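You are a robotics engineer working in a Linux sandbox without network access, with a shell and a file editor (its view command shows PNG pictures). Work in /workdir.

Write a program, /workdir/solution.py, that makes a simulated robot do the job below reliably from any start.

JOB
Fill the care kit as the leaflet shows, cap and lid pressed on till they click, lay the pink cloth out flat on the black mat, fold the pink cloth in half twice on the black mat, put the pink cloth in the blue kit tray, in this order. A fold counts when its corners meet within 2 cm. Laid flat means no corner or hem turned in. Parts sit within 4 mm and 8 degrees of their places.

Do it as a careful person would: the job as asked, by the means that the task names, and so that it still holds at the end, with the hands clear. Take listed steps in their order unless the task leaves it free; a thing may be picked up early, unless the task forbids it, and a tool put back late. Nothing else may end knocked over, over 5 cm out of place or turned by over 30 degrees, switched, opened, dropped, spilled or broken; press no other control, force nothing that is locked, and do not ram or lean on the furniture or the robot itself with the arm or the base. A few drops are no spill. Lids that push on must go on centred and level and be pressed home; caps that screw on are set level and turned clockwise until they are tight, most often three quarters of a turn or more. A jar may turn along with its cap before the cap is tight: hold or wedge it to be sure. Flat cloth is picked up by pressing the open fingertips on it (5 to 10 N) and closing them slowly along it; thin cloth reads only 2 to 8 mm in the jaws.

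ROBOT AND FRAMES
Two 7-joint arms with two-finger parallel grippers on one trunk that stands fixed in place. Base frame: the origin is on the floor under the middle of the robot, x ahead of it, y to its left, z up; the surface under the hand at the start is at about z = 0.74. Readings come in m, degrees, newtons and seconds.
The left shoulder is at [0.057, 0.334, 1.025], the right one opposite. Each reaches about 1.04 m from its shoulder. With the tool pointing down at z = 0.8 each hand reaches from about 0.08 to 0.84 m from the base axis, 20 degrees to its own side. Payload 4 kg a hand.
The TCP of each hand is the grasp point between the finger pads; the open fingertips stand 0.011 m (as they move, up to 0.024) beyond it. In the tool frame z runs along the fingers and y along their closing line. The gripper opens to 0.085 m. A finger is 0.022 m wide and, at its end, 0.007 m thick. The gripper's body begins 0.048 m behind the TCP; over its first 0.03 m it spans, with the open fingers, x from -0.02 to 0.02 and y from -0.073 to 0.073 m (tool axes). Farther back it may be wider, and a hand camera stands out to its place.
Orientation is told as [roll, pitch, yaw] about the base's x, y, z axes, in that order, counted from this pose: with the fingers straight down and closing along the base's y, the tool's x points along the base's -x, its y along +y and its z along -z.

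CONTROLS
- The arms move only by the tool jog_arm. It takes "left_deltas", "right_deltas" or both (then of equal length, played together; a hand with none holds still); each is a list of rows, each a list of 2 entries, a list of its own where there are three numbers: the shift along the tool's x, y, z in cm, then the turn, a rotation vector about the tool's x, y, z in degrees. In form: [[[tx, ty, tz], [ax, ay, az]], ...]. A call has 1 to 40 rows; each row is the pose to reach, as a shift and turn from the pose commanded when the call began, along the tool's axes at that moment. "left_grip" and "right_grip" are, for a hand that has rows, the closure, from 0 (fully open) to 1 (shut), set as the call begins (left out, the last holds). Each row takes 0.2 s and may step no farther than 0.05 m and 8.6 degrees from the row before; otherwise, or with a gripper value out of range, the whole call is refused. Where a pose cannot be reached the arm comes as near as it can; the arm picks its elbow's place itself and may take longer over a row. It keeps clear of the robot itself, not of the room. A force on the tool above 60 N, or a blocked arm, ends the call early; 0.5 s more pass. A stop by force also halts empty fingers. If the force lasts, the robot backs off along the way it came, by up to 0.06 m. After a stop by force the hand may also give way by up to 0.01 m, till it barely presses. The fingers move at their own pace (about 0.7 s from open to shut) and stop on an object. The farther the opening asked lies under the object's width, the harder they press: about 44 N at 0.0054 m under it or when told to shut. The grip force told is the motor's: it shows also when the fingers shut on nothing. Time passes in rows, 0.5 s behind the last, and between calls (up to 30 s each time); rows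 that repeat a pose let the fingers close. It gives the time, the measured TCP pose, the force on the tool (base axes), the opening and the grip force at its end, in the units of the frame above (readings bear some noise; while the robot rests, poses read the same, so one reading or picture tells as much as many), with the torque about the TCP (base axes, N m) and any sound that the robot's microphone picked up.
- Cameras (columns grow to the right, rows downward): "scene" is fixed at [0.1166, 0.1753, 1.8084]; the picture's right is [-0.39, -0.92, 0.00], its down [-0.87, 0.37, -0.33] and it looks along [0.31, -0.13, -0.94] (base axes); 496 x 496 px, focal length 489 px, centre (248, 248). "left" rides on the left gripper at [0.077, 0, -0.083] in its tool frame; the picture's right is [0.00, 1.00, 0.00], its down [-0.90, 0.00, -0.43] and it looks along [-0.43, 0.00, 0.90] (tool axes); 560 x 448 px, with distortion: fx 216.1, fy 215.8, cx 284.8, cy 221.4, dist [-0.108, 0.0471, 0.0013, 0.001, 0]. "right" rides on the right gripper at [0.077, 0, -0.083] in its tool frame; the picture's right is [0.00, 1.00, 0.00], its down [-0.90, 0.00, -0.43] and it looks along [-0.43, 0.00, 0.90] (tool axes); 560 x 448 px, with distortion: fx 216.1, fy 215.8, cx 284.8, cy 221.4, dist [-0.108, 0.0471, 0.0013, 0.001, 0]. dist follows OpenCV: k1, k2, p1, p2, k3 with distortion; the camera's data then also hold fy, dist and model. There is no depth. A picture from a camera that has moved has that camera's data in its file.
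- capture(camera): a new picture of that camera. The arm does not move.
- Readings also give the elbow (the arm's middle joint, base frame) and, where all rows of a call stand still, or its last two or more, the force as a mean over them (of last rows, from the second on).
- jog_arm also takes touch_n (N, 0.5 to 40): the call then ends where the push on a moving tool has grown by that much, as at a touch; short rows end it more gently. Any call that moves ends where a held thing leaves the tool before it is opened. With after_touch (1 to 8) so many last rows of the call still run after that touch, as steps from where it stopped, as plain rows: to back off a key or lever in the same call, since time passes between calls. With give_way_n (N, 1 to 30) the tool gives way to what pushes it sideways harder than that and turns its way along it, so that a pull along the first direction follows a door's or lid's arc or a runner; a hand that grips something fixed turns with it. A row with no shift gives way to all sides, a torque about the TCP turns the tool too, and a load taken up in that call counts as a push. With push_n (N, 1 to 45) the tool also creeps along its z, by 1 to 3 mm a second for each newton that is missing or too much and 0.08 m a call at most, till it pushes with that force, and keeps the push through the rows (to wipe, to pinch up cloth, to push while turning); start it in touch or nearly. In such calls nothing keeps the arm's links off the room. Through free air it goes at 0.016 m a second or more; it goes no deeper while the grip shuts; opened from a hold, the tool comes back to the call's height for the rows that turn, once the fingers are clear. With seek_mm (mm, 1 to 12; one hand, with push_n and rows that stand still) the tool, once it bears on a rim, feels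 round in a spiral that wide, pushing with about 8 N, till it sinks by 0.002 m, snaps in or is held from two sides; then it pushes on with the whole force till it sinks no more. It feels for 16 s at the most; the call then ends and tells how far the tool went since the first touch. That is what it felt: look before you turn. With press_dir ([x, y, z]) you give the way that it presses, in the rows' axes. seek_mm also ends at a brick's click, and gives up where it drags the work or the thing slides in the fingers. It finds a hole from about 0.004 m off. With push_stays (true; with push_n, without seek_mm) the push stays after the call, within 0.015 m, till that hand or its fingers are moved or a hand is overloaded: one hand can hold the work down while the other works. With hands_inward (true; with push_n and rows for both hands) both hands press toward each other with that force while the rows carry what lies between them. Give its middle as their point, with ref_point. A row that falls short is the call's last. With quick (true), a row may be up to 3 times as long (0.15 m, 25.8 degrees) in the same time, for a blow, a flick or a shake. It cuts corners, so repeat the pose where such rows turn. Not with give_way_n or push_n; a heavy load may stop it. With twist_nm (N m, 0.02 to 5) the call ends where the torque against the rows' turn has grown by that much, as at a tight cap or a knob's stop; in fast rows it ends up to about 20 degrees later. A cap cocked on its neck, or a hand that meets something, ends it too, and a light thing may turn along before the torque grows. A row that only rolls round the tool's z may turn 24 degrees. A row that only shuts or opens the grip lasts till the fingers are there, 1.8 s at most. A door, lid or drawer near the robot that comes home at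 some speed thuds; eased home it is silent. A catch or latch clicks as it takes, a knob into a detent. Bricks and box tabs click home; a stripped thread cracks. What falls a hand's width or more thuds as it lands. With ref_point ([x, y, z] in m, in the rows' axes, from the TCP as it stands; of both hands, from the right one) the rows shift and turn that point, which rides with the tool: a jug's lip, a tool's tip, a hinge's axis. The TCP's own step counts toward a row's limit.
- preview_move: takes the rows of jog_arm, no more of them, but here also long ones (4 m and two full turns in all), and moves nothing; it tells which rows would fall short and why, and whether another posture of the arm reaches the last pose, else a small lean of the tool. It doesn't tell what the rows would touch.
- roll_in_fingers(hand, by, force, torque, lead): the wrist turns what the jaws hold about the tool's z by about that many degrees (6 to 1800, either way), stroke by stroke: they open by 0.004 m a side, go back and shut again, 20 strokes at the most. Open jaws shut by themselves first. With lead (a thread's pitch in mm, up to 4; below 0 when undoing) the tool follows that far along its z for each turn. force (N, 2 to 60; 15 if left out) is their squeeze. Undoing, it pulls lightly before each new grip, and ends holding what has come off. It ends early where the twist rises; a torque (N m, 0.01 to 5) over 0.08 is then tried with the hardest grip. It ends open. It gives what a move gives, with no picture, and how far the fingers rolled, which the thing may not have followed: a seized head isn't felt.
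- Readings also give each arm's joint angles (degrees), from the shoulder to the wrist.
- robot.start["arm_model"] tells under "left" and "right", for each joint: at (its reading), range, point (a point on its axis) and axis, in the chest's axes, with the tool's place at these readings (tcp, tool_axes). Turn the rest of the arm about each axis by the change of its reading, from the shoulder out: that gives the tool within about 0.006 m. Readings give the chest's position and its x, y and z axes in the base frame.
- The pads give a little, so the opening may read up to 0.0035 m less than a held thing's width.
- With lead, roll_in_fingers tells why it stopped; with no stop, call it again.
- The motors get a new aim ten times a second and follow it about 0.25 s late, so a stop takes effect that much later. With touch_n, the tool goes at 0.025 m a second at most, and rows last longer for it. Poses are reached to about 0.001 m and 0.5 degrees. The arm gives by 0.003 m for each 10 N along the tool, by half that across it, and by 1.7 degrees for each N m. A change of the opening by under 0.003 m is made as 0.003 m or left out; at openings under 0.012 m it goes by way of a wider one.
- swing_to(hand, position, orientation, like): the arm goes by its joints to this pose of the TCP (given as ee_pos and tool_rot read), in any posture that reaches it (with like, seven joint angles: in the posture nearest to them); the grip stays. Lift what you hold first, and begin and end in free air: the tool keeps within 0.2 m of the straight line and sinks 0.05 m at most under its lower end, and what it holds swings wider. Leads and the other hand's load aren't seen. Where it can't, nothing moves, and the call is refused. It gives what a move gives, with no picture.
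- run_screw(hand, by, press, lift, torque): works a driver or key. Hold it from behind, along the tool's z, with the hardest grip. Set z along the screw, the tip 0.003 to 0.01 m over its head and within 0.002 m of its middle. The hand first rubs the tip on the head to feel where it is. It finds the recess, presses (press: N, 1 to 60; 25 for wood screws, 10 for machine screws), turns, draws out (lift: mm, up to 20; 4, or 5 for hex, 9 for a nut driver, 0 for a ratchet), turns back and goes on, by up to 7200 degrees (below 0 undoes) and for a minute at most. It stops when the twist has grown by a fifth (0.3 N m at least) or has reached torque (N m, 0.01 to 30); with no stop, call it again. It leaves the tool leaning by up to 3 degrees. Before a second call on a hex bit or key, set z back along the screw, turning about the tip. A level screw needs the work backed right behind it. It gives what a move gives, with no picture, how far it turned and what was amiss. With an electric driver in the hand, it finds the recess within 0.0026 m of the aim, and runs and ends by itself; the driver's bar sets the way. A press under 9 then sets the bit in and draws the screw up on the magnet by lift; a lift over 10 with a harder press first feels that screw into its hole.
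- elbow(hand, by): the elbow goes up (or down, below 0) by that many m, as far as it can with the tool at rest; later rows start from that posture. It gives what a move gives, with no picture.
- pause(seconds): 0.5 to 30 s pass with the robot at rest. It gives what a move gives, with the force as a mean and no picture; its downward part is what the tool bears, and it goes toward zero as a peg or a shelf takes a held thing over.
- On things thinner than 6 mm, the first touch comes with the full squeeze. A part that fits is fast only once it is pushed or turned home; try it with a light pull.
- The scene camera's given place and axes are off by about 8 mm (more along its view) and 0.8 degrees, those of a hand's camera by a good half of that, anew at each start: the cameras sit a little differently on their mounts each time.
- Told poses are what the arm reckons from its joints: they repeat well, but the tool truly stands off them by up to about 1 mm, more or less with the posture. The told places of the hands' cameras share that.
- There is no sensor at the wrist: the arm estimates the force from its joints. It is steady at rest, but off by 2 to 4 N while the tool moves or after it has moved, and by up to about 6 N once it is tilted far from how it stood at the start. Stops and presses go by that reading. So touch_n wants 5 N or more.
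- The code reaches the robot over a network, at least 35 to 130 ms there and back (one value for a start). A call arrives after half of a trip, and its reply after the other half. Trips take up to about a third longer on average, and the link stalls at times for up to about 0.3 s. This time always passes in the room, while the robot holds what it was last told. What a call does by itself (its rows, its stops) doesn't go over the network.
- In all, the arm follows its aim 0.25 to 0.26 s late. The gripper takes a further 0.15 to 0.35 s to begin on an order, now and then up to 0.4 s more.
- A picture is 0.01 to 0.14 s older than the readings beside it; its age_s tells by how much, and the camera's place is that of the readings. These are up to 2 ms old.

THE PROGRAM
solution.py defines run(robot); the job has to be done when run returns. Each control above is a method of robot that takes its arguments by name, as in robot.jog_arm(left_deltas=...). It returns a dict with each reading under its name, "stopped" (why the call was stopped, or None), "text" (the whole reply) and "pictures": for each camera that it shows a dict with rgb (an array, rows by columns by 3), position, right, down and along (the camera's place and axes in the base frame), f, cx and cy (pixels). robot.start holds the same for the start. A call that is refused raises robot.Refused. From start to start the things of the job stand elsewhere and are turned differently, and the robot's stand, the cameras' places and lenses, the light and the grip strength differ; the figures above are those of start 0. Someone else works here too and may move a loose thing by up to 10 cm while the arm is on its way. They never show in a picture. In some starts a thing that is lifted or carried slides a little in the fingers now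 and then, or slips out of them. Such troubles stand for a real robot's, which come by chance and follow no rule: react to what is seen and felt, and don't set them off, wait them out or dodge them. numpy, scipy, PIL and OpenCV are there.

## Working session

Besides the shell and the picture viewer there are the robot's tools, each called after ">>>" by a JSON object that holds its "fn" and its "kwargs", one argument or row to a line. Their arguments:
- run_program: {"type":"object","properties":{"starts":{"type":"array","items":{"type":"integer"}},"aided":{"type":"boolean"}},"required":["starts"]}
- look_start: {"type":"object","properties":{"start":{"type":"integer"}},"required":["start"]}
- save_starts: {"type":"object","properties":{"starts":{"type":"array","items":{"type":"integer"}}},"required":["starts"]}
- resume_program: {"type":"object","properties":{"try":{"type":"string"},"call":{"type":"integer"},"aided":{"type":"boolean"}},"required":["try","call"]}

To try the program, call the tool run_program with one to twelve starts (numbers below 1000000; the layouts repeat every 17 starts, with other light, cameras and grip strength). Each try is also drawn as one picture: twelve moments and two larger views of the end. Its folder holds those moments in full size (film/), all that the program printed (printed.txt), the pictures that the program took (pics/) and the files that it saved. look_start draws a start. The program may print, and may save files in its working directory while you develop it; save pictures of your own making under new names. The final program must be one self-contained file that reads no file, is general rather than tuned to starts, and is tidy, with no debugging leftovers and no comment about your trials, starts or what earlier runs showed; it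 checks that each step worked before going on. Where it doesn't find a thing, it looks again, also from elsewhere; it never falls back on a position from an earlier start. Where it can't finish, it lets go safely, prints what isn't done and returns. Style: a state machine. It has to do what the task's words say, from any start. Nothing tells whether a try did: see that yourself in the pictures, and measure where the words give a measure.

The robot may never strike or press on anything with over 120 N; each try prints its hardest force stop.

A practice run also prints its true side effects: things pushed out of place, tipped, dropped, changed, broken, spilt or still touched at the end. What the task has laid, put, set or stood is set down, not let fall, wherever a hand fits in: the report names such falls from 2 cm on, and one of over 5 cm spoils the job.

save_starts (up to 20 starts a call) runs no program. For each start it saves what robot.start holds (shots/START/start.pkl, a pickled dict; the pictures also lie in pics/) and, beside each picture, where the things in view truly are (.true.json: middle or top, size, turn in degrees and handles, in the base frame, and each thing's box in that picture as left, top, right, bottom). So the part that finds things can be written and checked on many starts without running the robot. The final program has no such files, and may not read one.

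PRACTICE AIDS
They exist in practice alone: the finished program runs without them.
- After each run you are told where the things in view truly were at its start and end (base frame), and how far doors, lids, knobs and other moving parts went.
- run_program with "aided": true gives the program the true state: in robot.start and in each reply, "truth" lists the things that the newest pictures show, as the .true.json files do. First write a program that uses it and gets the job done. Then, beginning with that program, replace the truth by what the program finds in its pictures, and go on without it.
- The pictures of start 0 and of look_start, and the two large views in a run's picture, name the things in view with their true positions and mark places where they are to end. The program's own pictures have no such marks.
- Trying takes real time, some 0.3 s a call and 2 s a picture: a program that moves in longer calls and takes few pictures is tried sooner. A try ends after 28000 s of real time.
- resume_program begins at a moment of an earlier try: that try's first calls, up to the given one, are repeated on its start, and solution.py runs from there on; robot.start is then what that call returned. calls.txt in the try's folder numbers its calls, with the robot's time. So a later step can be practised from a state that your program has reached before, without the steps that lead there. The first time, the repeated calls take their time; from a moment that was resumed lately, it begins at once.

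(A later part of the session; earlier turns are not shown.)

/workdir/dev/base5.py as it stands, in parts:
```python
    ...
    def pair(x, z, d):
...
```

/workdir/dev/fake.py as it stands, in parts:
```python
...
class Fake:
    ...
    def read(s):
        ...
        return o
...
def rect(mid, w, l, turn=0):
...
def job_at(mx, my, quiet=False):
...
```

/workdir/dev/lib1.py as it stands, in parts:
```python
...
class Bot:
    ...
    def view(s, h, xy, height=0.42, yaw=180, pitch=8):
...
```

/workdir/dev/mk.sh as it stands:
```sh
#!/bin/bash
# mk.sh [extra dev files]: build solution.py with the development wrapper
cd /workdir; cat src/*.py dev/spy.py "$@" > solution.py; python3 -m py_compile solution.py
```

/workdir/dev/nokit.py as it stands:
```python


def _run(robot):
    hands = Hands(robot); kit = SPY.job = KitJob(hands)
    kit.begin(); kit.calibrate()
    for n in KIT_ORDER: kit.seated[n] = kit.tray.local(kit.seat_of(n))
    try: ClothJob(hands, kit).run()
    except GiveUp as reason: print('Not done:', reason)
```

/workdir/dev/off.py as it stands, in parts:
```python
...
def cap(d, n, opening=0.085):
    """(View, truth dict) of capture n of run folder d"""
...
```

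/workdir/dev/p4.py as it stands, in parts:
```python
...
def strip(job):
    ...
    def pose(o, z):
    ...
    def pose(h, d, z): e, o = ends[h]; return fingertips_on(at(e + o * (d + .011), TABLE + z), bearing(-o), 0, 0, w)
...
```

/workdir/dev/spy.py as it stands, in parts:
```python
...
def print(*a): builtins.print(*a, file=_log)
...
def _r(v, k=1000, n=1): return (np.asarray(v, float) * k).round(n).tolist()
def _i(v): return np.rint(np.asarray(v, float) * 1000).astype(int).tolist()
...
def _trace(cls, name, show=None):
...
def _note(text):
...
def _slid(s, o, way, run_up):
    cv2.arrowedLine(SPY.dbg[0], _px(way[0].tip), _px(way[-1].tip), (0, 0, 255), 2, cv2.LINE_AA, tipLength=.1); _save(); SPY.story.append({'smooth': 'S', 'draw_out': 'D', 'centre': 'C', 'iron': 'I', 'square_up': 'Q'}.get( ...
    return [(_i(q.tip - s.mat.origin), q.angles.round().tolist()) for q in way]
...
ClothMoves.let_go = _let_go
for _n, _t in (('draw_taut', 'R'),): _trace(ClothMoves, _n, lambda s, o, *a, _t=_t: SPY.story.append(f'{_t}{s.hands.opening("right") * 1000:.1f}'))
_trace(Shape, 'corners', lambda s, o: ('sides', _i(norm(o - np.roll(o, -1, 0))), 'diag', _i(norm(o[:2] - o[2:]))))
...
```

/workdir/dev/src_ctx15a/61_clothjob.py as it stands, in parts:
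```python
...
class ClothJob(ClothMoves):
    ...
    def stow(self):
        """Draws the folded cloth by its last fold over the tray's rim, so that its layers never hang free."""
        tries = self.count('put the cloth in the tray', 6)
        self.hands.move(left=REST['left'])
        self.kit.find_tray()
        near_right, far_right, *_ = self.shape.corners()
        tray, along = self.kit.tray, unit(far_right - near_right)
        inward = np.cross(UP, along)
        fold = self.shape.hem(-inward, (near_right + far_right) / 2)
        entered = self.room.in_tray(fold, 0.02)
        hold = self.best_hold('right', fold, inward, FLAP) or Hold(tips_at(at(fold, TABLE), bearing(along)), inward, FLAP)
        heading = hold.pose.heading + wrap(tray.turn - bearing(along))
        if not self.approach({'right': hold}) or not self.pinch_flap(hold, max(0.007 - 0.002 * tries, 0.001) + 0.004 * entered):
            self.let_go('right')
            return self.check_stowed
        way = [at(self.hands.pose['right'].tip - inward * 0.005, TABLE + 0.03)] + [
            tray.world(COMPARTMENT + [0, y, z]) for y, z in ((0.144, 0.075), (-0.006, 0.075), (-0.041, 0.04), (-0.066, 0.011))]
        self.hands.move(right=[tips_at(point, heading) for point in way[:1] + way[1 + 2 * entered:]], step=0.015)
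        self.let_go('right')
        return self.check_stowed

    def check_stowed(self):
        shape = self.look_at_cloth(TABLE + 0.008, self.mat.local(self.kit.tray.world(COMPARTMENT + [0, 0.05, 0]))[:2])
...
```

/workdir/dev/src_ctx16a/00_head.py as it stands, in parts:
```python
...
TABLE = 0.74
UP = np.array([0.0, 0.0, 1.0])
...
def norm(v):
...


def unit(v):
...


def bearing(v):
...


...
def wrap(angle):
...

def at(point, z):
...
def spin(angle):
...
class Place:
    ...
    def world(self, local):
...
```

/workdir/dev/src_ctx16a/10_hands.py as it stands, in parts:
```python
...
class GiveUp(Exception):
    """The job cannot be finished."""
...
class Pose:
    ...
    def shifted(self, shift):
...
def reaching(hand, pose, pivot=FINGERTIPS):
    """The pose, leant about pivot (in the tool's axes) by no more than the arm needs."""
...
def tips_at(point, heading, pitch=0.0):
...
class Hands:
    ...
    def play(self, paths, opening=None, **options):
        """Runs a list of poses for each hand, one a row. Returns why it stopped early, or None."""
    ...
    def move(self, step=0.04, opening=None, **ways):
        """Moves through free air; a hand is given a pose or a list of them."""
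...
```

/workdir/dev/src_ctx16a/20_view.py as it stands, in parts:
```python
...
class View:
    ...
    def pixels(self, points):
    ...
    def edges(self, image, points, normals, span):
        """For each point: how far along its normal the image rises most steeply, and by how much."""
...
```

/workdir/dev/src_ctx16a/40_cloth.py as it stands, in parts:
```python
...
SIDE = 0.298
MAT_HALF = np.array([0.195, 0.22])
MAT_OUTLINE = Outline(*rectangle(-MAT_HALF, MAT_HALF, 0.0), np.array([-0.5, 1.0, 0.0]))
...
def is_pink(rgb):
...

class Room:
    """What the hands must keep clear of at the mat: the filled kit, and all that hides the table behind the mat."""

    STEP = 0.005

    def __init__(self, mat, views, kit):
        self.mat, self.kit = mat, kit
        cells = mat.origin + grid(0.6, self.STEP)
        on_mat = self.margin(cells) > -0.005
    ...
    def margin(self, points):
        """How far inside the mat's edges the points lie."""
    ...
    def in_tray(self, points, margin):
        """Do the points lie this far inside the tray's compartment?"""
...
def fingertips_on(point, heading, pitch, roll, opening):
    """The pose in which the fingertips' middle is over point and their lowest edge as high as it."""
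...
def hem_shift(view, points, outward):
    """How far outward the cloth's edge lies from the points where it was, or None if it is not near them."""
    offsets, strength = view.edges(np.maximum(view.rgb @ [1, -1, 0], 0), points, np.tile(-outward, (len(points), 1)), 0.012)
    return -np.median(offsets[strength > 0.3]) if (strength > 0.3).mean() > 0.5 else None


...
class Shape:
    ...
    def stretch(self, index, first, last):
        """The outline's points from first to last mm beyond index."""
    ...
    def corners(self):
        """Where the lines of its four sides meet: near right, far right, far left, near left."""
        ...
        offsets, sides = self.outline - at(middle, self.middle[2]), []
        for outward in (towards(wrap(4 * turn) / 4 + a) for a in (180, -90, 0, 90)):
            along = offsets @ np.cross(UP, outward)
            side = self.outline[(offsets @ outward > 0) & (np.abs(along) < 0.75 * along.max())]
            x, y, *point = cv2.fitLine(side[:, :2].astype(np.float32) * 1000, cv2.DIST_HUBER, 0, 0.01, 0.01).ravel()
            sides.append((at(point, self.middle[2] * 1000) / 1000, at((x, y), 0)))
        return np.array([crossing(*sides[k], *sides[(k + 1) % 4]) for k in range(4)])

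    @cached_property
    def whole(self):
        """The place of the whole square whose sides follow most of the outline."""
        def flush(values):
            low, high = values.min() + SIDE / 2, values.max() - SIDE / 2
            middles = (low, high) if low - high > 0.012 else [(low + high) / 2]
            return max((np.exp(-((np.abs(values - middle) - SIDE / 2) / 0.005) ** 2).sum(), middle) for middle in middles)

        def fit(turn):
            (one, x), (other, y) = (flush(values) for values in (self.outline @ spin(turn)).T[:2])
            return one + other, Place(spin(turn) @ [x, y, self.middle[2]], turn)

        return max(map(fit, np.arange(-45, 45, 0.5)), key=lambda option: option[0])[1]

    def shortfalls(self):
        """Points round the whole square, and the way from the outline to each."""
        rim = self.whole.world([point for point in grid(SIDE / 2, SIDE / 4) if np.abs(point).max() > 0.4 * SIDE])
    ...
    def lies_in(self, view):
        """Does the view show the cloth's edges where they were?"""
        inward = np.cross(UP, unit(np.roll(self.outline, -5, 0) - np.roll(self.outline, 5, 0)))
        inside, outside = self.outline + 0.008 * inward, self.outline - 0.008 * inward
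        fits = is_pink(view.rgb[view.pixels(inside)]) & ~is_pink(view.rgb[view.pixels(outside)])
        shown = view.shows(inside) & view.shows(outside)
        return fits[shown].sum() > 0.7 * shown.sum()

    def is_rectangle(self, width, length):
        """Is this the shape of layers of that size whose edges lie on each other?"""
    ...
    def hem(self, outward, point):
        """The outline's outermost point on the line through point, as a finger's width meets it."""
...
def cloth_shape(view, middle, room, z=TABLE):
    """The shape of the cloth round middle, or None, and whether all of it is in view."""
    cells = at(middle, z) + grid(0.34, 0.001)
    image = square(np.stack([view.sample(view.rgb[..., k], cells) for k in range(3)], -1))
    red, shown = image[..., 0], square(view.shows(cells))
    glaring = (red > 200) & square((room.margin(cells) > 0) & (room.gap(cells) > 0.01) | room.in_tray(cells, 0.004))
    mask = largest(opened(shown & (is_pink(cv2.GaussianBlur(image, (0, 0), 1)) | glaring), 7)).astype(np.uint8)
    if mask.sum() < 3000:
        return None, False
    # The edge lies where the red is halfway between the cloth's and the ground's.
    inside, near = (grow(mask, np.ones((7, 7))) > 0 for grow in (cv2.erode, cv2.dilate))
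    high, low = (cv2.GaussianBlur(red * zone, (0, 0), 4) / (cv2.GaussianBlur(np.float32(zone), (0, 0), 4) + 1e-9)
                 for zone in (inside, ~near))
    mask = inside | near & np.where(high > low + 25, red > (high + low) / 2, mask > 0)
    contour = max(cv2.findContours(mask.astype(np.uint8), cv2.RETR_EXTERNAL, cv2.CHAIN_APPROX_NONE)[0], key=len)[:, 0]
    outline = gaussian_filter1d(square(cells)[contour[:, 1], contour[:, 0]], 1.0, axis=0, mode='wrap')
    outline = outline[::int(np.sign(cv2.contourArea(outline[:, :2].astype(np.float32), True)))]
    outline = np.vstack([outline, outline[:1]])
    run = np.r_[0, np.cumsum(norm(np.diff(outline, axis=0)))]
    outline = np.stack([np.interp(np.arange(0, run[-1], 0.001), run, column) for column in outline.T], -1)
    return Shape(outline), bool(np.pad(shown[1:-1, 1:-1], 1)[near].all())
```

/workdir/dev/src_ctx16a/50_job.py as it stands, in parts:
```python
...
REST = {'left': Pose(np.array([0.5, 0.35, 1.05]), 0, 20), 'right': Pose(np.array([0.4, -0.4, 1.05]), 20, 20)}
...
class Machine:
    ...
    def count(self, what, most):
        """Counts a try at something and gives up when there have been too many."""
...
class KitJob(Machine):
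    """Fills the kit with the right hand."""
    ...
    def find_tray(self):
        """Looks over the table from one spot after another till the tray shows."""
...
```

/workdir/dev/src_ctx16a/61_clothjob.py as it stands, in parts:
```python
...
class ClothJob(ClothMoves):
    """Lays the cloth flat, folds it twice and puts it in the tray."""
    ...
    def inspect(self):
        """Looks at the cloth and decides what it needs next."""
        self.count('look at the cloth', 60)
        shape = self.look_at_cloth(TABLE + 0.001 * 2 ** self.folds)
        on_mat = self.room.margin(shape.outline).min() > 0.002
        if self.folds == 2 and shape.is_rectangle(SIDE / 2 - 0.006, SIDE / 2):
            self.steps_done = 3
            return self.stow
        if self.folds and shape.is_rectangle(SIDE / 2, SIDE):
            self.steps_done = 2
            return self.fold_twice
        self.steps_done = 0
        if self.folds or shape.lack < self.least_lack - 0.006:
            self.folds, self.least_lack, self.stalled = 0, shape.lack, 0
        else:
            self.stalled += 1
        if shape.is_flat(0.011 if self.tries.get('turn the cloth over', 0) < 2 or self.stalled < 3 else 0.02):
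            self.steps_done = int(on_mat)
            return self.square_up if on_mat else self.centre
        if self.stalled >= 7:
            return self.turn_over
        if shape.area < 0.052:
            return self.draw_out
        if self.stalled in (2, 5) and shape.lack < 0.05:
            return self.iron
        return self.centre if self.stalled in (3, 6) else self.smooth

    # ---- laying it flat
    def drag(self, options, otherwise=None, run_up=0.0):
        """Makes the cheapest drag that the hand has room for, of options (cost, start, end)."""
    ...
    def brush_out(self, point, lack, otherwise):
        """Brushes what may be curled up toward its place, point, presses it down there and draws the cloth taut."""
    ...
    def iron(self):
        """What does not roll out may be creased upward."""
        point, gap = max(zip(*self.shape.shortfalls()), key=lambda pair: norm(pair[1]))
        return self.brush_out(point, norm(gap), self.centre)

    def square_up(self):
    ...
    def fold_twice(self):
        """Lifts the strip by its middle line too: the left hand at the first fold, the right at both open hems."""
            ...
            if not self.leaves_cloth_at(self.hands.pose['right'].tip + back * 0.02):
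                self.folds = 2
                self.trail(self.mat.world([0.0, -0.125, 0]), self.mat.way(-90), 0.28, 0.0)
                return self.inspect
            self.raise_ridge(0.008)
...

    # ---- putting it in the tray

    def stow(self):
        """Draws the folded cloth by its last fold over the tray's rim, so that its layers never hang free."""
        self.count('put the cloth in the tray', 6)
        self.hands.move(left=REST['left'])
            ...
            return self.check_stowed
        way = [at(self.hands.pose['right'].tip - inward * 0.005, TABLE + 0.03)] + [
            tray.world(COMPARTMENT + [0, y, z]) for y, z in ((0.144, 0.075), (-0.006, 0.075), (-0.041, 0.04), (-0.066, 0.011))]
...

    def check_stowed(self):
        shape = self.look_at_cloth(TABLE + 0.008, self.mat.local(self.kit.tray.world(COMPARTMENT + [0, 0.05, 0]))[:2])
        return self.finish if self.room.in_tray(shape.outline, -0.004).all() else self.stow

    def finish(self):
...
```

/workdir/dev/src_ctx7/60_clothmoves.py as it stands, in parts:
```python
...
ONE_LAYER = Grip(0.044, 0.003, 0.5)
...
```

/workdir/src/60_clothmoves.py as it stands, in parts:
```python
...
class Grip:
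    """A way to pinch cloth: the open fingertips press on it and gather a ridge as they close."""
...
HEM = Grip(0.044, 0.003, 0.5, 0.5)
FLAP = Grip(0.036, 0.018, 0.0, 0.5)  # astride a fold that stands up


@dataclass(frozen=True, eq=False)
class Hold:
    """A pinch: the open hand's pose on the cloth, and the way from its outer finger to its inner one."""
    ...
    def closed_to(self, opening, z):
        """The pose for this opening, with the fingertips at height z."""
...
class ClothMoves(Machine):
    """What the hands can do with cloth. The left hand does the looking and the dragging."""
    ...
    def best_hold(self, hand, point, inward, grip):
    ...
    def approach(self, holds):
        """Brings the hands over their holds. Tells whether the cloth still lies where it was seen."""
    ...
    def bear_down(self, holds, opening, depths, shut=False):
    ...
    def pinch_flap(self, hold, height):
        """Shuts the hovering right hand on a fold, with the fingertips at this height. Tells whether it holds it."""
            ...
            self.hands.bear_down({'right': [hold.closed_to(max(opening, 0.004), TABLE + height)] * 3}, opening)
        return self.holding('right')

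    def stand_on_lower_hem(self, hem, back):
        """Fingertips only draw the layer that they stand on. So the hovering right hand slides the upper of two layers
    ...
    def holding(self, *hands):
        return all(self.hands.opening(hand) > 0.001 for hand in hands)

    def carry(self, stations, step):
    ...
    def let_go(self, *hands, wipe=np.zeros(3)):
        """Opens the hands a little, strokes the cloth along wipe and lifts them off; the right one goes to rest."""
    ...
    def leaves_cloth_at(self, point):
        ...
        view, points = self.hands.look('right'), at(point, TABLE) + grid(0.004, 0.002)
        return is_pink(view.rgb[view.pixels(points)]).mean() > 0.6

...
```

View /workdir/v/m.png

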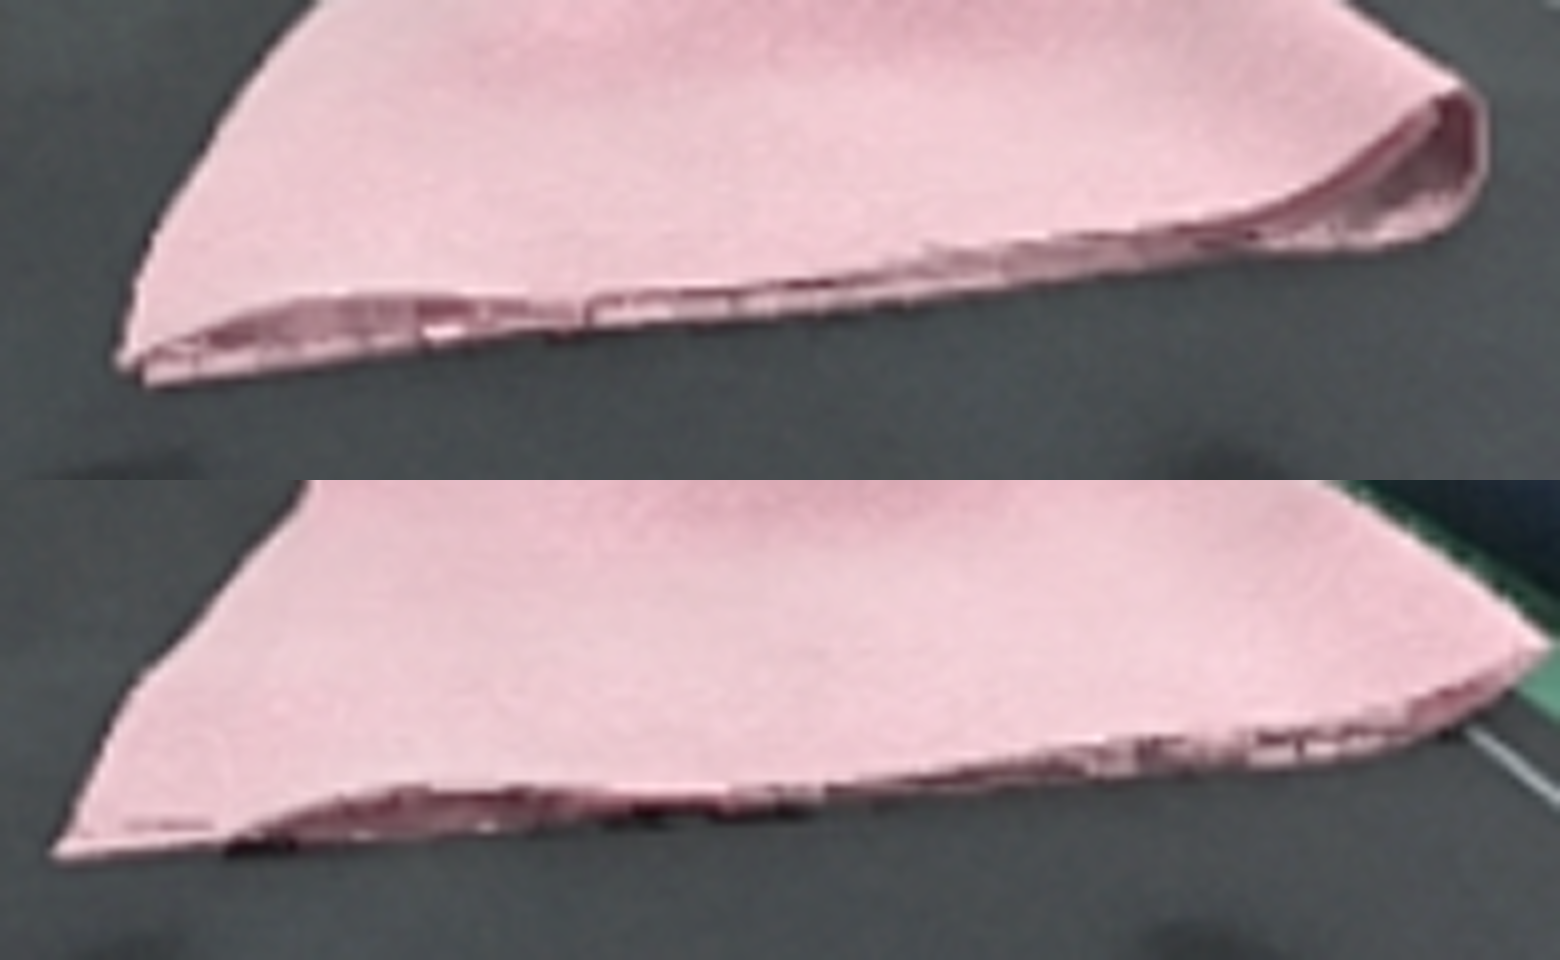

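```bash
cd /workdir; cat > /tmp/lk.py <<'E'
import sys,re,numpy as np,glob
for d in sorted(glob.glob('runs/09[12]_*')+glob.glob('runs/084_*')):
    L=open(d+'/log.txt').read().split('\n'); out=[]; c=None; area=0
    for i,l in enumerate(L):
        if 'cloth [[' in l: c=np.array(eval(l[l.index('[['):l.index(']]')+2]))
        m=re.match(r'\s+NOTE (\d+)$',l)
        if m: area=int(m.group(1))
        m=re.match(r'\s+is_flat \((.*?), (\d+),',l)
        if m and area>=90 and int(m.group(2))>=22:
            nxt=[x for x in L[i:i+3] if x.startswith('STATE')]
            out.append(f"{area}:{m.group(2)}/z{c[:,2].max()}{nxt[0].split()[1][0] if nxt else ''}")
    print(d[5:].replace('_start','s'),' '.join(out))
E
python3 /tmp/lk.py | cut -c1-260; sed -n '/^def clearance/,/^$/p' src/30_kitsee.py; sed -n '/def find_tray/,/^$/p' src/50_job.py
```

```text
084s52 
084s53 91:50/z11s
084s56 93:40/z4s 95:26/z6s 95:23/z5s
084s57 
084s58 
084s60 95:22/z14s
084s61 
084s63 
084s64 90:25/z19s
084s65 95:42/z11s 95:46/z6s 93:48/z6s 93:48/z7c 96:48/z10s 97:42/z9s 97:42/z9s
084s66 92:60/z4s 95:31/z4s 95:24/z4s 96:26/z4s
084s67 
091s68 92:51/z5s 92:32/z5s
091s71 91:68/z4s 96:25/z27s
091s72 95:30/z10s
091s76 94:22/z25s
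091s77 93:38/z3s 95:23/z26s 95:22/z27s
091s82 95:46/z1s 95:45/z1s 93:49/z1s 93:45/z1c 96:39/z1s 97:31/z1s 97:31/z1s 94:36/z1i 97:30/z1c 94:42/z1s
091s84 
091s85 91:43/z19s 93:40/z11s 94:25/z10s
091s88 92:29/z27s 97:22/z27s 97:25/z27s 94:22/z27i 95:24/z10s
091s93 93:40/z14s
091s94 91:71/z22s 92:71/z22s 92:73/z22s 92:72/z22c 91:74/z22s
091s99 92:43/z1s
092s102 91:68/z14s 92:58/z16s 94:45/z15s
092s103 90:73/z9s 91:55/z10s 96:32/z8s
092s104 90:71/z5s 90:66/z5s
092s105 93:27/z26s 96:28/z26s 95:32/z26i 95:37/z23c 95:41/z24s 97:36/z17i 96:33/z24c 96:36/z24t 91:64/z26s 91:67/z19s 92:69/z19s 92:69/z18c 91:72/z19s 90:75/z19s 90:74/z20c 90:76/z18t
092s106 91:66/z3s 93:64/z3c 93:65/z3s 95:55/z3s 94:61/z3c 93:63/z3t 92:66/z3s 91:66/z3s 92:60/z3s 93:65/z3c 94:62/z3s 94:54/z3s 94:57/z3c 94:59/z3t 93:67/z3s 93:62/z3s 92:61/z3s 93:61/z3c 94:57/z3s 95:55/z3s 94:60/z3s 94:59/z3c 94:60/z3s 94:60/z3s 95:56/z3c
092s107 94:36/z4s
092s110 95:25/z26s
092s111 97:22/z23s 98:22/z23s 97:26/z23i
092s113 90:72/z5s
092s115 91:23/z21s
092s116 96:42/z10s 96:47/z5s 94:48/z5i 95:55/z5c 95:54/z5s
092s118 
def clearance(points, tray, standing):
    """How far the points stay from the tray and from the standing parts, a list of (part, foot)."""
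    local = tray.local(points)
    beside = (np.abs(local[:, :2]) - TRAY_HALF).max(1)
    above = points[:, 2] - np.where(local[:, 0] > -0.056, TRAY_RIM, BLOCK_TOP)
    gaps = [np.maximum(beside, above * 8).min()]
    for part, foot in standing:
        offset = points - foot
        widest = np.maximum.accumulate(part.radii[::-1])[::-1]
        beside = norm(offset[:, :2]) - np.interp(offset[:, 2], part.heights, widest)
        gaps.append(np.maximum(beside, offset[:, 2] - part.height).min())
    return min(gaps)

    def find_tray(self):
        """Looks over the table from one spot after another till the tray shows."""
        for spot in (self.tray.origin if self.tray else (0.52, -0.2), (0.42, -0.05), (0.62, -0.3), (0.45, -0.4)):
            view = self.look_from('right', lookout('right', spot, 0.45, pitch=12))
            rough = spot_tray(view)
            if rough:
                self.tray, _, share = align(tray_outline(self.empty_pockets()), rough, [view])
                if share > 0.35:
                    return view
        raise GiveUp('the tray is nowhere to be seen')
```

```bash
cd /workdir; python3 - <<'E'
def sub(p,a,b):
    s=open(p).read(); assert s.count(a)==1,(p,a,s.count(a)); open(p,'w').write(s.replace(a,b))
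p='src/40_cloth.py'
sub(p,'''class Room:''','''def pink_or_glaring(rgb):
    return is_pink(rgb) | (rgb[..., 0] > GLARE)


class Room:''')
sub(p,"MAT_HALF = np","GLARE = 200  # from this much red on, the cloth's colour may be washed out\nMAT_HALF = np")
sub(p,"(red > 200)","(red > GLARE)")
sub(p,"fits = is_pink(view.rgb[view.pixels(inside)]) & ~is_pink(view.rgb[view.pixels(outside)])","fits = pink_or_glaring(view.rgb[view.pixels(inside)]) & ~is_pink(view.rgb[view.pixels(outside)])")
sub(p,'''    offsets, strength = view.edges(np.maximum(view.rgb @ [1, -1, 0], 0), points, np.tile(-outward, (len(points), 1)), 0.012)
''','''    redness = np.maximum(view.rgb[..., 0] - np.minimum(view.rgb[..., 1], 160), 0)
    offsets, strength = view.edges(redness, points, np.tile(-outward, (len(points), 1)), 0.012)
''')
sub(p,'''    @cached_property
    def lack(self):
        """By how much the outline falls short of the whole square, where it does most."""
        return norm(self.shortfalls()[1]).max()
''','''    @cached_property
    def worst(self):
        """The point of the whole square that the outline falls shortest of, and the way to it."""
        return max(zip(*self.shortfalls()), key=lambda pair: norm(pair[1]))

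    @property
    def lack(self):
        return norm(self.worst[1])
''')
p='src/60_clothmoves.py'
sub(p,"return is_pink(view.rgb[view.pixels(points)]).mean() > 0.6","return pink_or_glaring(view.rgb[view.pixels(points)]).mean() > 0.6")
sub(p,'''        return self.holding('right')

    def spread(''','''        if self.hands.opening('right') < ONE_LAYER:  # lifting the ridge's other end raises a lower layer that has sunk
            self.hands.move(left=self.hands.pose['left'].shifted(UP * 0.025), step=0.012)
            for opening in (0.026, 0.018, 0.0):
                self.hands.bear_down({'right': [hold.closed_to(opening, hold.level + 0.002)] * 4}, opening)
        return self.holding('right')

    def spread(''')
sub(p,"FLAP = Grip(0.036, 0.018, 0.0, 0.5)  # astride a fold that stands up\n","FLAP = Grip(0.036, 0.018, 0.0, 0.5)  # astride a fold that stands up\nONE_LAYER = 0.00215  # a ridge of one layer reads less than this in the jaws\n")
sub(p,"return all(self.hands.opening(hand) > 0.001 for hand in hands)","return all(0.001 < self.hands.opening(hand) < 0.016 for hand in hands)")
p='src/61_clothjob.py'
sub(p,'''            return self.fold_twice
        self.steps_done = 0
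''','''            return self.fold_twice
        if self.folds == 1 and shape.is_rectangle(SIDE / 2, SIDE - 0.03) and self.tries.get('stretch the strip', 0) < 4:
            return self.stretch
        self.steps_done = 0
''')
sub(p,'''        if self.stalled >= 7:
            return self.turn_over
        if shape.area < 0.052:
            return self.draw_out
        if self.stalled in (2, 5) and shape.lack < 0.05:
            return self.iron
        return self.centre if self.stalled in (3, 6) else self.smooth
''','''        if self.stalled >= 10:
            return self.turn_over
        if shape.area < 0.052:
            return self.draw_out
        if self.stalled % 3 == 2:
            return self.unroll if shape.lack > 0.04 else self.iron
        return self.centre if self.stalled in (4, 7) else self.smooth
''')
sub(p,'''        point, gap = max(zip(*self.shape.shortfalls()), key=lambda pair: norm(pair[1]))
        return self.brush_out(point, norm(gap), self.centre)
''','''        return self.brush_out(self.shape.worst[0], self.shape.lack, self.centre)

    def unroll(self):
        """The fingertips pin a flap that is turned under to the mat, and draw the cloth back from over it."""
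        point, gap = self.shape.worst
        start = point - gap - 0.011 * unit(gap)
        return self.drag([(0, start, start - min(1.1 * norm(gap), 0.08) * unit(gap))], self.centre)
''')
sub(p,'''    # ---- putting it in the tray
''','''    def stretch(self):
        """Draws the strip's ends outward in turn, so that a ridge which was left in it lies down."""
        near_right, far_right, far_left, near_left = self.shape.corners()
        ends = [(near_right + far_right) / 2, (near_left + far_left) / 2]
        end, other = ends if self.count('stretch the strip', 4) % 2 else ends[::-1]
        outward = unit(end - other)
        return self.drag([(0, end - 0.016 * outward, end + min(0.025, self.room.margin(end) - 0.02) * outward)], self.inspect)

    # ---- putting it in the tray
''')
s=open(p).read(); a=s.index("        self.count('put the cloth in the tray', 6)"); b=s.index("        way = [at(self.hands.pose['right'].tip - inward")
s=s[:a]+'''        tries = self.count('put the cloth in the tray', 6)
        self.hands.move(left=REST['left'])
        near_right, far_right, *_ = self.shape.corners()
        along = unit(far_right - near_right)
        inward = np.cross(UP, along)
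        fold = self.shape.hem(-inward, (near_right + far_right) / 2)
        entered = self.room.in_tray(fold, 0.022)
        if entered:
            hold = Hold(tips_at(at(fold, TABLE), bearing(along)), inward, FLAP)
        else:
            self.kit.find_tray()
            hold = self.best_hold('right', fold, inward, FLAP)
        if hold is None:
            raise GiveUp('there is no room for the fingers at the fold')
        tray = self.kit.tray
        heading = hold.pose.heading + wrap(tray.turn - bearing(along))
        if not self.approach({'right': hold}) or not self.pinch_flap(hold, max(0.007 - 0.002 * tries, 0.001) + 0.004 * entered):
            self.let_go('right')
            return self.check_stowed
'''+s[b:]
open(p,'w').write(s)
sub(p,'''        return self.finish if self.room.in_tray(shape.outline, -0.004).all() else self.stow
''','''        if not self.room.in_tray(shape.outline, -0.004).all():
            return self.stow
        if not shape.is_rectangle(SIDE / 2, SIDE / 2):
            raise GiveUp('the cloth came out of its folds in the tray')
        return self.finish
''')
p='dev/spy.py'
sub(p,"'square_up': 'Q'}","'square_up': 'Q', 'unroll': 'U', 'stretch': 'X'}")
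sub(p,"(('draw_taut', 'R'),)","(('draw_taut', 'R'), ('pinch_flap', 'F'))")
E
cat > dev/e40.py <<'E'
CAP = 270
_inspect0 = ClothJob.inspect
def _inspect(self):
    global CAP
    only_flat = abs(self.mat.origin[1] - 0.18) < 0.01
    if only_flat: CAP = 560
    folds = self.folds
    if folds: CAP = 520
    state = _inspect0(self)
    if only_flat and self.steps_done: return None
    if folds and not self.folds: _note('REJECTED'); return None
    return state
ClothJob.inspect = _inspect
_trace(ClothMoves, 'shake_out', lambda s, o, h: SPY.story.append('FLIP'))
V0 = [(20, 128), (73, 112), (154, 70), (248, 20), (280, 6)]
VARIANTS = dict(
    v0=(V0, 0.015), shal=([(10, 135), (160, 100), (260, 15), (280, 6)], 0.015),
    jerk=([(0, 140), (120, 18), (140, 8)], 0.02), mid=([(0, 140), (70, 70), (200, 65), (262, 15), (280, 6)], 0.02),
    tail=([(0, 140), (35, 100), (165, 95), (262, 15), (280, 6)], 0.02), fast=(V0, 0.048),
    rev=(V0, 0.02), back=([(60, 140), (30, 100), (120, 95), (170, 70), (255, 18), (280, 6)], 0.02))
_trail0 = ClothMoves.trail
def _trail(self, end, onward, run, wipe):
    if self.folds != 2: return _trail0(self, end, onward, run, wipe)
    poses = dict(self.hands.pose); start = (poses['left'].tip + poses['right'].tip) / 2
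    def station(middle, height, share=1.0):
        turn = share * wrap(2 * (bearing(poses['left'].tip - poses['right'].tip) - bearing(onward) - 90)) / -2
        return {hand: fingertips_on(at(middle + spin(turn) @ (pose.tip - start) * 0.995, TABLE + height), pose.heading + turn, pose.pitch, 0, 0) for hand, pose in poses.items()}
    first = end - onward * run
    S = lambda x, h: station(first + onward * x / 1000, h / 1000)
    order = [int(np.argmax(SPY.flat @ [1, -1, 0]))] + list(np.argsort(-SPY.flat @ [2, -1, 0])[1:])
    def report(tag, sign=1):
        C = SPY.C()[order]; d = (C - C[0])[1:]
        print('LAND', tag, _i(norm(C[:, None] - C).max()), str(_i(d[:, :2] * [1, sign])).replace(' ', ''), 'z', str(_i(C[:, 2] - TABLE)).replace(' ', ''), 'w', [_r(self.hands.opening(h)) for h in poses])
    names = list(VARIANTS); k = int(self.hands.reading['time_s'] * 10) % len(names); names = names[k:] + names[:k]
    self.carry([station(start, 0.165, 0), S(0, 165)], 0.02); report('hang')
    for n, name in enumerate(names + ['shal']):
        way, step = VARIANTS[name]
        if name == 'rev':
            self.carry([S(280, 165)], 0.03); way = [(280 - x, h) for x, h in way]
        elif name == 'back': self.carry([S(60, 165)], 0.03)
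        elif n and names[n - 1] != 'rev': self.carry([S(0, 165)], 0.03)
        self.carry([S(x, h) for x, h in way], step); report(name if n < len(names) else 'last', -1 if name == 'rev' else 1)
        if name == 'jerk':
            self.hands.play({h: [reaching(h, p)] * 3 for h, p in S(275, 8).items()}, quick=True); report('jerk2')
        if n == len(names) or not self.holding(*poses): break
        self.carry([S(30 if name == 'rev' else 250, 100), S(0 if name == 'rev' else 200, 165)], 0.03)
    self.let_go(*poses, wipe=onward * wipe)
ClothMoves.trail = _trail
E
dev/mk.sh dev/nokit.py dev/e40.py; cat /tmp/t2.py | head -30; python3 /tmp/t2.py 2>&1 | tail -5 | cut -c1-300; sed -n 1,30p dev/off.py; grep -n -B3 -A1 "lies_in" runs/092_start116/log.txt | grep -E "capture|lies_in" | tail -4
```

```text
exec(open('/workdir/dev/fake.py').read())

def hem_shift(*a): return 0.
KitJob.find_tray = lambda s: None
for shut in (.0035, .002):
  job = job_at(.582, .28, True); job.hands.robot.shut = shut
  job.shape = rect(job.mat.origin, SIDE, SIDE); job.smooth(); job.draw_out(); job.fold_once()
  job.shape = rect(job.mat.world([-.04, -.03, 0]), SIDE / 2, SIDE); job.fold_twice()
  job.shape = rect(job.mat.world([.01, -.05, 0]), SIDE / 2, SIDE / 2); job.stow(); print('ok')
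ok
ok
import glob, json, pickle, os, sys, time
_src = ''.join(open(f).read() for f in sorted(glob.glob('/workdir/src/*.py')))
exec(compile(_src, '/workdir/v/built.py', 'exec')); open('/workdir/v/built.py', 'w').write(_src)
def load(run, tag):
    f = glob.glob(f'/workdir/runs/{run}/cap_*_{tag}.pkl')
    return pickle.load(open(f[0], 'rb')) if f else (None, None)
def sheet(L, cols, name='/workdir/v/m.png'):
    L = [np.clip(x, 0, 255).astype(np.uint8) for x in L]
    L = [np.dstack([x] * 3) if x.ndim == 2 else x for x in L]
    while len(L) % cols: L.append(np.zeros_like(L[0]))
    cv2.imwrite(name, np.vstack([np.hstack(L[i:i + cols]) for i in range(0, len(L), cols)])[:, :, ::-1])
NAMES = dict(tin='silver polish tin', blower='red dust blower', mist='blue mist bottle', lid='purple tin lid', cap='orange pump cap', brush='yellow port brush', swab='green swab tube', dropper='brown dropper bottle')

def cap(d, n, opening=0.085):
    """(View, truth dict) of capture n of run folder d"""
    c = pickle.load(open(f'/workdir/runs/{d}/cap_{n:03d}.pkl', 'rb'))
    if len(c) == 4:
        pic, o, m, t = c
        A = np.array([pic['right'], pic['down'], pic['along']]).T @ np.array([[0, 1, 0], [-.9026, 0, -.4305], [-.4305, 0, .9026]])
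        r, p, h = Rotation.from_matrix(A * [1, -1, -1]).as_euler('xyz', degrees=True)
        pose = Pose(o, h, -p, r).holding(CAMERA_ON_TOOL, o)
    else:
        pic, q, opening, m, t = c; pose = Pose(*q)
    return View(pic, pose, opening, m), {x['name']: x for x in t or []}
374-  #151 capture right
376:    lies_in None
400-  #160 capture right
402:    lies_in None
```

```bash
cd /workdir; cat dev/fake.py | cut -c1-220; cat > /tmp/t3.py <<'E'
exec(open('/workdir/dev/fake.py').read())
class S: pass
SPY=S(); SPY.flat=np.array([[1, 1, 0], [1, -1, 0], [-1, -1, 0], [-1, 1, 0]]); SPY.C=lambda: SPY.flat*.01; SPY.story=[]
def _trace(*a): pass
def _r(v, k=1000, n=1): return (np.asarray(v, float) * k).round(n).tolist()
def _i(v): return np.rint(np.asarray(v, float) * 1000).astype(int).tolist()
exec(open('/workdir/dev/e40.py').read())
def hem_shift(*a): return 0.
KitJob.find_tray = lambda s: None
ClothMoves.leaves_cloth_at = lambda s,p: False
for shut in (.0035, .002):
  job = job_at(.582, .28, True); job.hands.robot.shut = shut
  job.shape = rect(job.mat.origin, SIDE, SIDE-.05); job.unroll(); job.iron()
  job.shape = rect(job.mat.world([-.04, -.03, 0]), SIDE / 2, SIDE-.03); job.stretch(); job.stretch()
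  job.shape = rect(job.mat.world([-.04, -.03, 0]), SIDE / 2, SIDE); job.hands.reading['time_s']=3.; 
  job.fold_twice()
  job.shape = rect(job.mat.world([.01, -.07, 0]), SIDE / 2, SIDE / 2); job.stow(); print('ok')
E
python3 /tmp/t3.py 2>&1 | tail -8 | cut -c1-200
cat > /tmp/t4.py <<'E'
exec(open('/workdir/dev/off.py').read())
import re
class R:
    def margin(s,c): return np.ones(c.shape[:-1])*.01-(np.abs(c[...,:2]-M[:2])>[.19,.21]).any(-1)
    def gap(s,c): return np.ones(c.shape[:-1])
    def in_tray(s,c,m): return np.zeros(c.shape[:-1],bool)
for d in ('092_start116','092_start118','092_start104','092_start103'):
    L=open(f'/workdir/runs/{d}/log.txt').read().split('\n')
    M=at(np.array([eval(l.split('align',1)[1]) for l in L if l.strip().startswith('align')][1:][0][0] if 0 else [eval(l.split('align',1)[1]) for l in L[:45] if l.strip().startswith('align')][-1][0])/1000,TABLE)
    i=[k for k,l in enumerate(L) if 'STATE fold_twice' in l][0]
    a=int(re.findall(r'#(\d+) capture left','\n'.join(L[:i]))[-1]); b=int(re.findall(r'#(\d+) capture right','\n'.join(L[i:]))[0])
    sh,_=cloth_shape(cap(d,a)[0],M,R(),TABLE+.002); v=cap(d,b)[0]
    nr,fr,fl,nl=sh.corners(); back=np.cross(unit(nl+fl-nr-fr),UP); hem=sh.hem(-back,(nr+nl)/2)
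    print(d,sh.lies_in(v),hem_shift(v,hem+np.linspace(-.016,.016,11)[:,None]*np.cross(UP,back),-back), v.rgb[v.pixels(hem+back*.01)])
E
python3 /tmp/t4.py
```

```text
"""Dry run of the cloth moves on a robot that just follows."""
exec(open('/workdir/dev/off.py').read())
class Fake:
    class Refused(Exception): pass
    def __init__(s, quiet=False):
        s.P = {'left': REST['left'], 'right': REST['right']}; s.A = {h: (p.point, p.axes) for h, p in s.P.items()}; s.w = dict(left=.085, right=.085); s.start = s.read(); s.quiet = quiet; s.shut = .0035
        s.pic = pickle.load(open(sorted(glob.glob('/workdir/runs/079_start9/cap_*.pkl'))[-1], 'rb'))[0]
    def read(s):
        o = dict(stopped=None, text='', time_s=0)
        for h, (p, A) in s.A.items():
            r, pi, hd = Rotation.from_matrix(A * [1, -1, -1]).as_euler('xyz', degrees=True)
            o.update({h + '_ee_pos': p.tolist(), h + '_tool_rot': [-r, -pi, wrap(hd + 180)], h + '_gripper_width': s.w[h], h + '_force': [0, 0, 0], h + '_gripper_force': 0})
        return o
    def jog_arm(s, **k):
        t = []
        for h in s.A:
            if h + '_deltas' in k:
                p0, A0 = p, A = s.A[h]; assert 1 <= len(k[h + '_deltas']) <= 40
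                for sh, rot in k[h + '_deltas']:
                    q, B = p0 + A0 @ sh / 100, A0 @ Rotation.from_rotvec(rot, degrees=True).as_matrix()
                    assert norm(q - p) <= .05 and Rotation.from_matrix(A.T @ B).magnitude() <= math.radians(8.6), 'row too long'
                    p, A = q, B
                s.A[h] = p, A
                if h + '_grip' in k: s.w[h] = max(s.shut, .085 * (1 - k[h + '_grip']))
                r, pi, hd = Rotation.from_matrix(A * [1, -1, -1]).as_euler('xyz', degrees=True)
                t.append(f"{h[0]} n{len(k[h + '_deltas'])} tip{np.rint((p + A[:, 2] * tip_length(s.w[h]) - UP * TABLE) * 1000).astype(int).tolist()} {round(hd)},{round(-pi)},{round(r)} w{s.w[h] * 1000:.0f}")
        if not s.quiet: print('  ', ' | '.join(t), {a: b for a, b in k.items() if a in ('touch_n', 'push_n')} or '')
        return s.read()
    def swing_to(s, hand, position, orientation, like):
        p = Pose(np.array(position), orientation[2] + 180, orientation[1], -orientation[0]); s.A[hand] = p.point, p.axes; return s.read()
    def capture(s, camera): return dict(pictures={camera: s.pic})
    def pause(s, seconds): return s.read()
def rect(mid, w, l, turn=0):
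    c = np.array([[-w, -l, 0], [w, -l, 0], [w, l, 0], [-w, l, 0], [-w, -l, 0]]) / 2
    return Shape(Place(at(mid, TABLE), turn).world(np.vstack([np.linspace(a, b, int(norm(a - b) * 1000), endpoint=False) for a, b in zip(c, c[1:])])))
def job_at(mx, my, quiet=False):
    hands = Hands(Fake(quiet)); kit = KitJob(hands); kit.tray = Place(np.array([mx - .007, my - .34, TABLE]))
    for n in KIT_ORDER: kit.seated[n] = kit.tray.local(kit.seat_of(n))
    job = ClothJob(hands, kit); job.mat = Place(np.array([mx, my, TABLE])); job.room = Room(job.mat, [], kit)
    job.room.gaps = np.maximum(mx + 0.18 - square(job.mat.origin + grid(0.6, Room.STEP))[..., 0], 0)
    return job
Shape.lies_in = lambda s, v: True
    self.trail(self.mat.world([0.0, -0.125, 0]), self.mat.way(-90), 0.28, 0.0)
    ~~~~~~~~~~^^^^^^^^^^^^^^^^^^^^^^^^^^^^^^^^^^^^^^^^^^^^^^^^^^^^^^^^^^^^^^^^
  File "<string>", line 44, in _trail
  File "/workdir/v/built.py", line 232, in play
    self.reading = self.robot.jog_arm(**call, **options)
                   ~~~~~~~~~~~~~~~~~~^^^^^^^^^^^^^^^^^^^
  File "<string>", line 21, in jog_arm
AssertionError: row too long
092_start116 True -0.00040496592565472493 [194. 137. 145.]
092_start118 True -0.00036942146390214585 [169. 116. 129.]
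092_start104 True -0.0004278426578006849 [173. 128. 153.]
092_start103 True -0.0017277964889188726 [136.  96. 108.]
```

```bash
cd /workdir; sed -i "s/assert norm(q - p) <= .05 and/assert norm(q - p) <= (.15 if k.get('quick') else .05) and/" dev/fake.py; python3 /tmp/t3.py 2>&1 | tail -4 | cut -c1-200; dev/mk.sh dev/nokit.py dev/e40.py
```

```text
LAND rev 28 [[0,-20],[-20,0],[-20,-20]] z [-740,-740,-740,-740] w [2.0, 2.0]
LAND back 28 [[0,20],[-20,0],[-20,20]] z [-740,-740,-740,-740] w [2.0, 2.0]
LAND last 28 [[0,20],[-20,0],[-20,20]] z [-740,-740,-740,-740] w [2.0, 2.0]
ok
```

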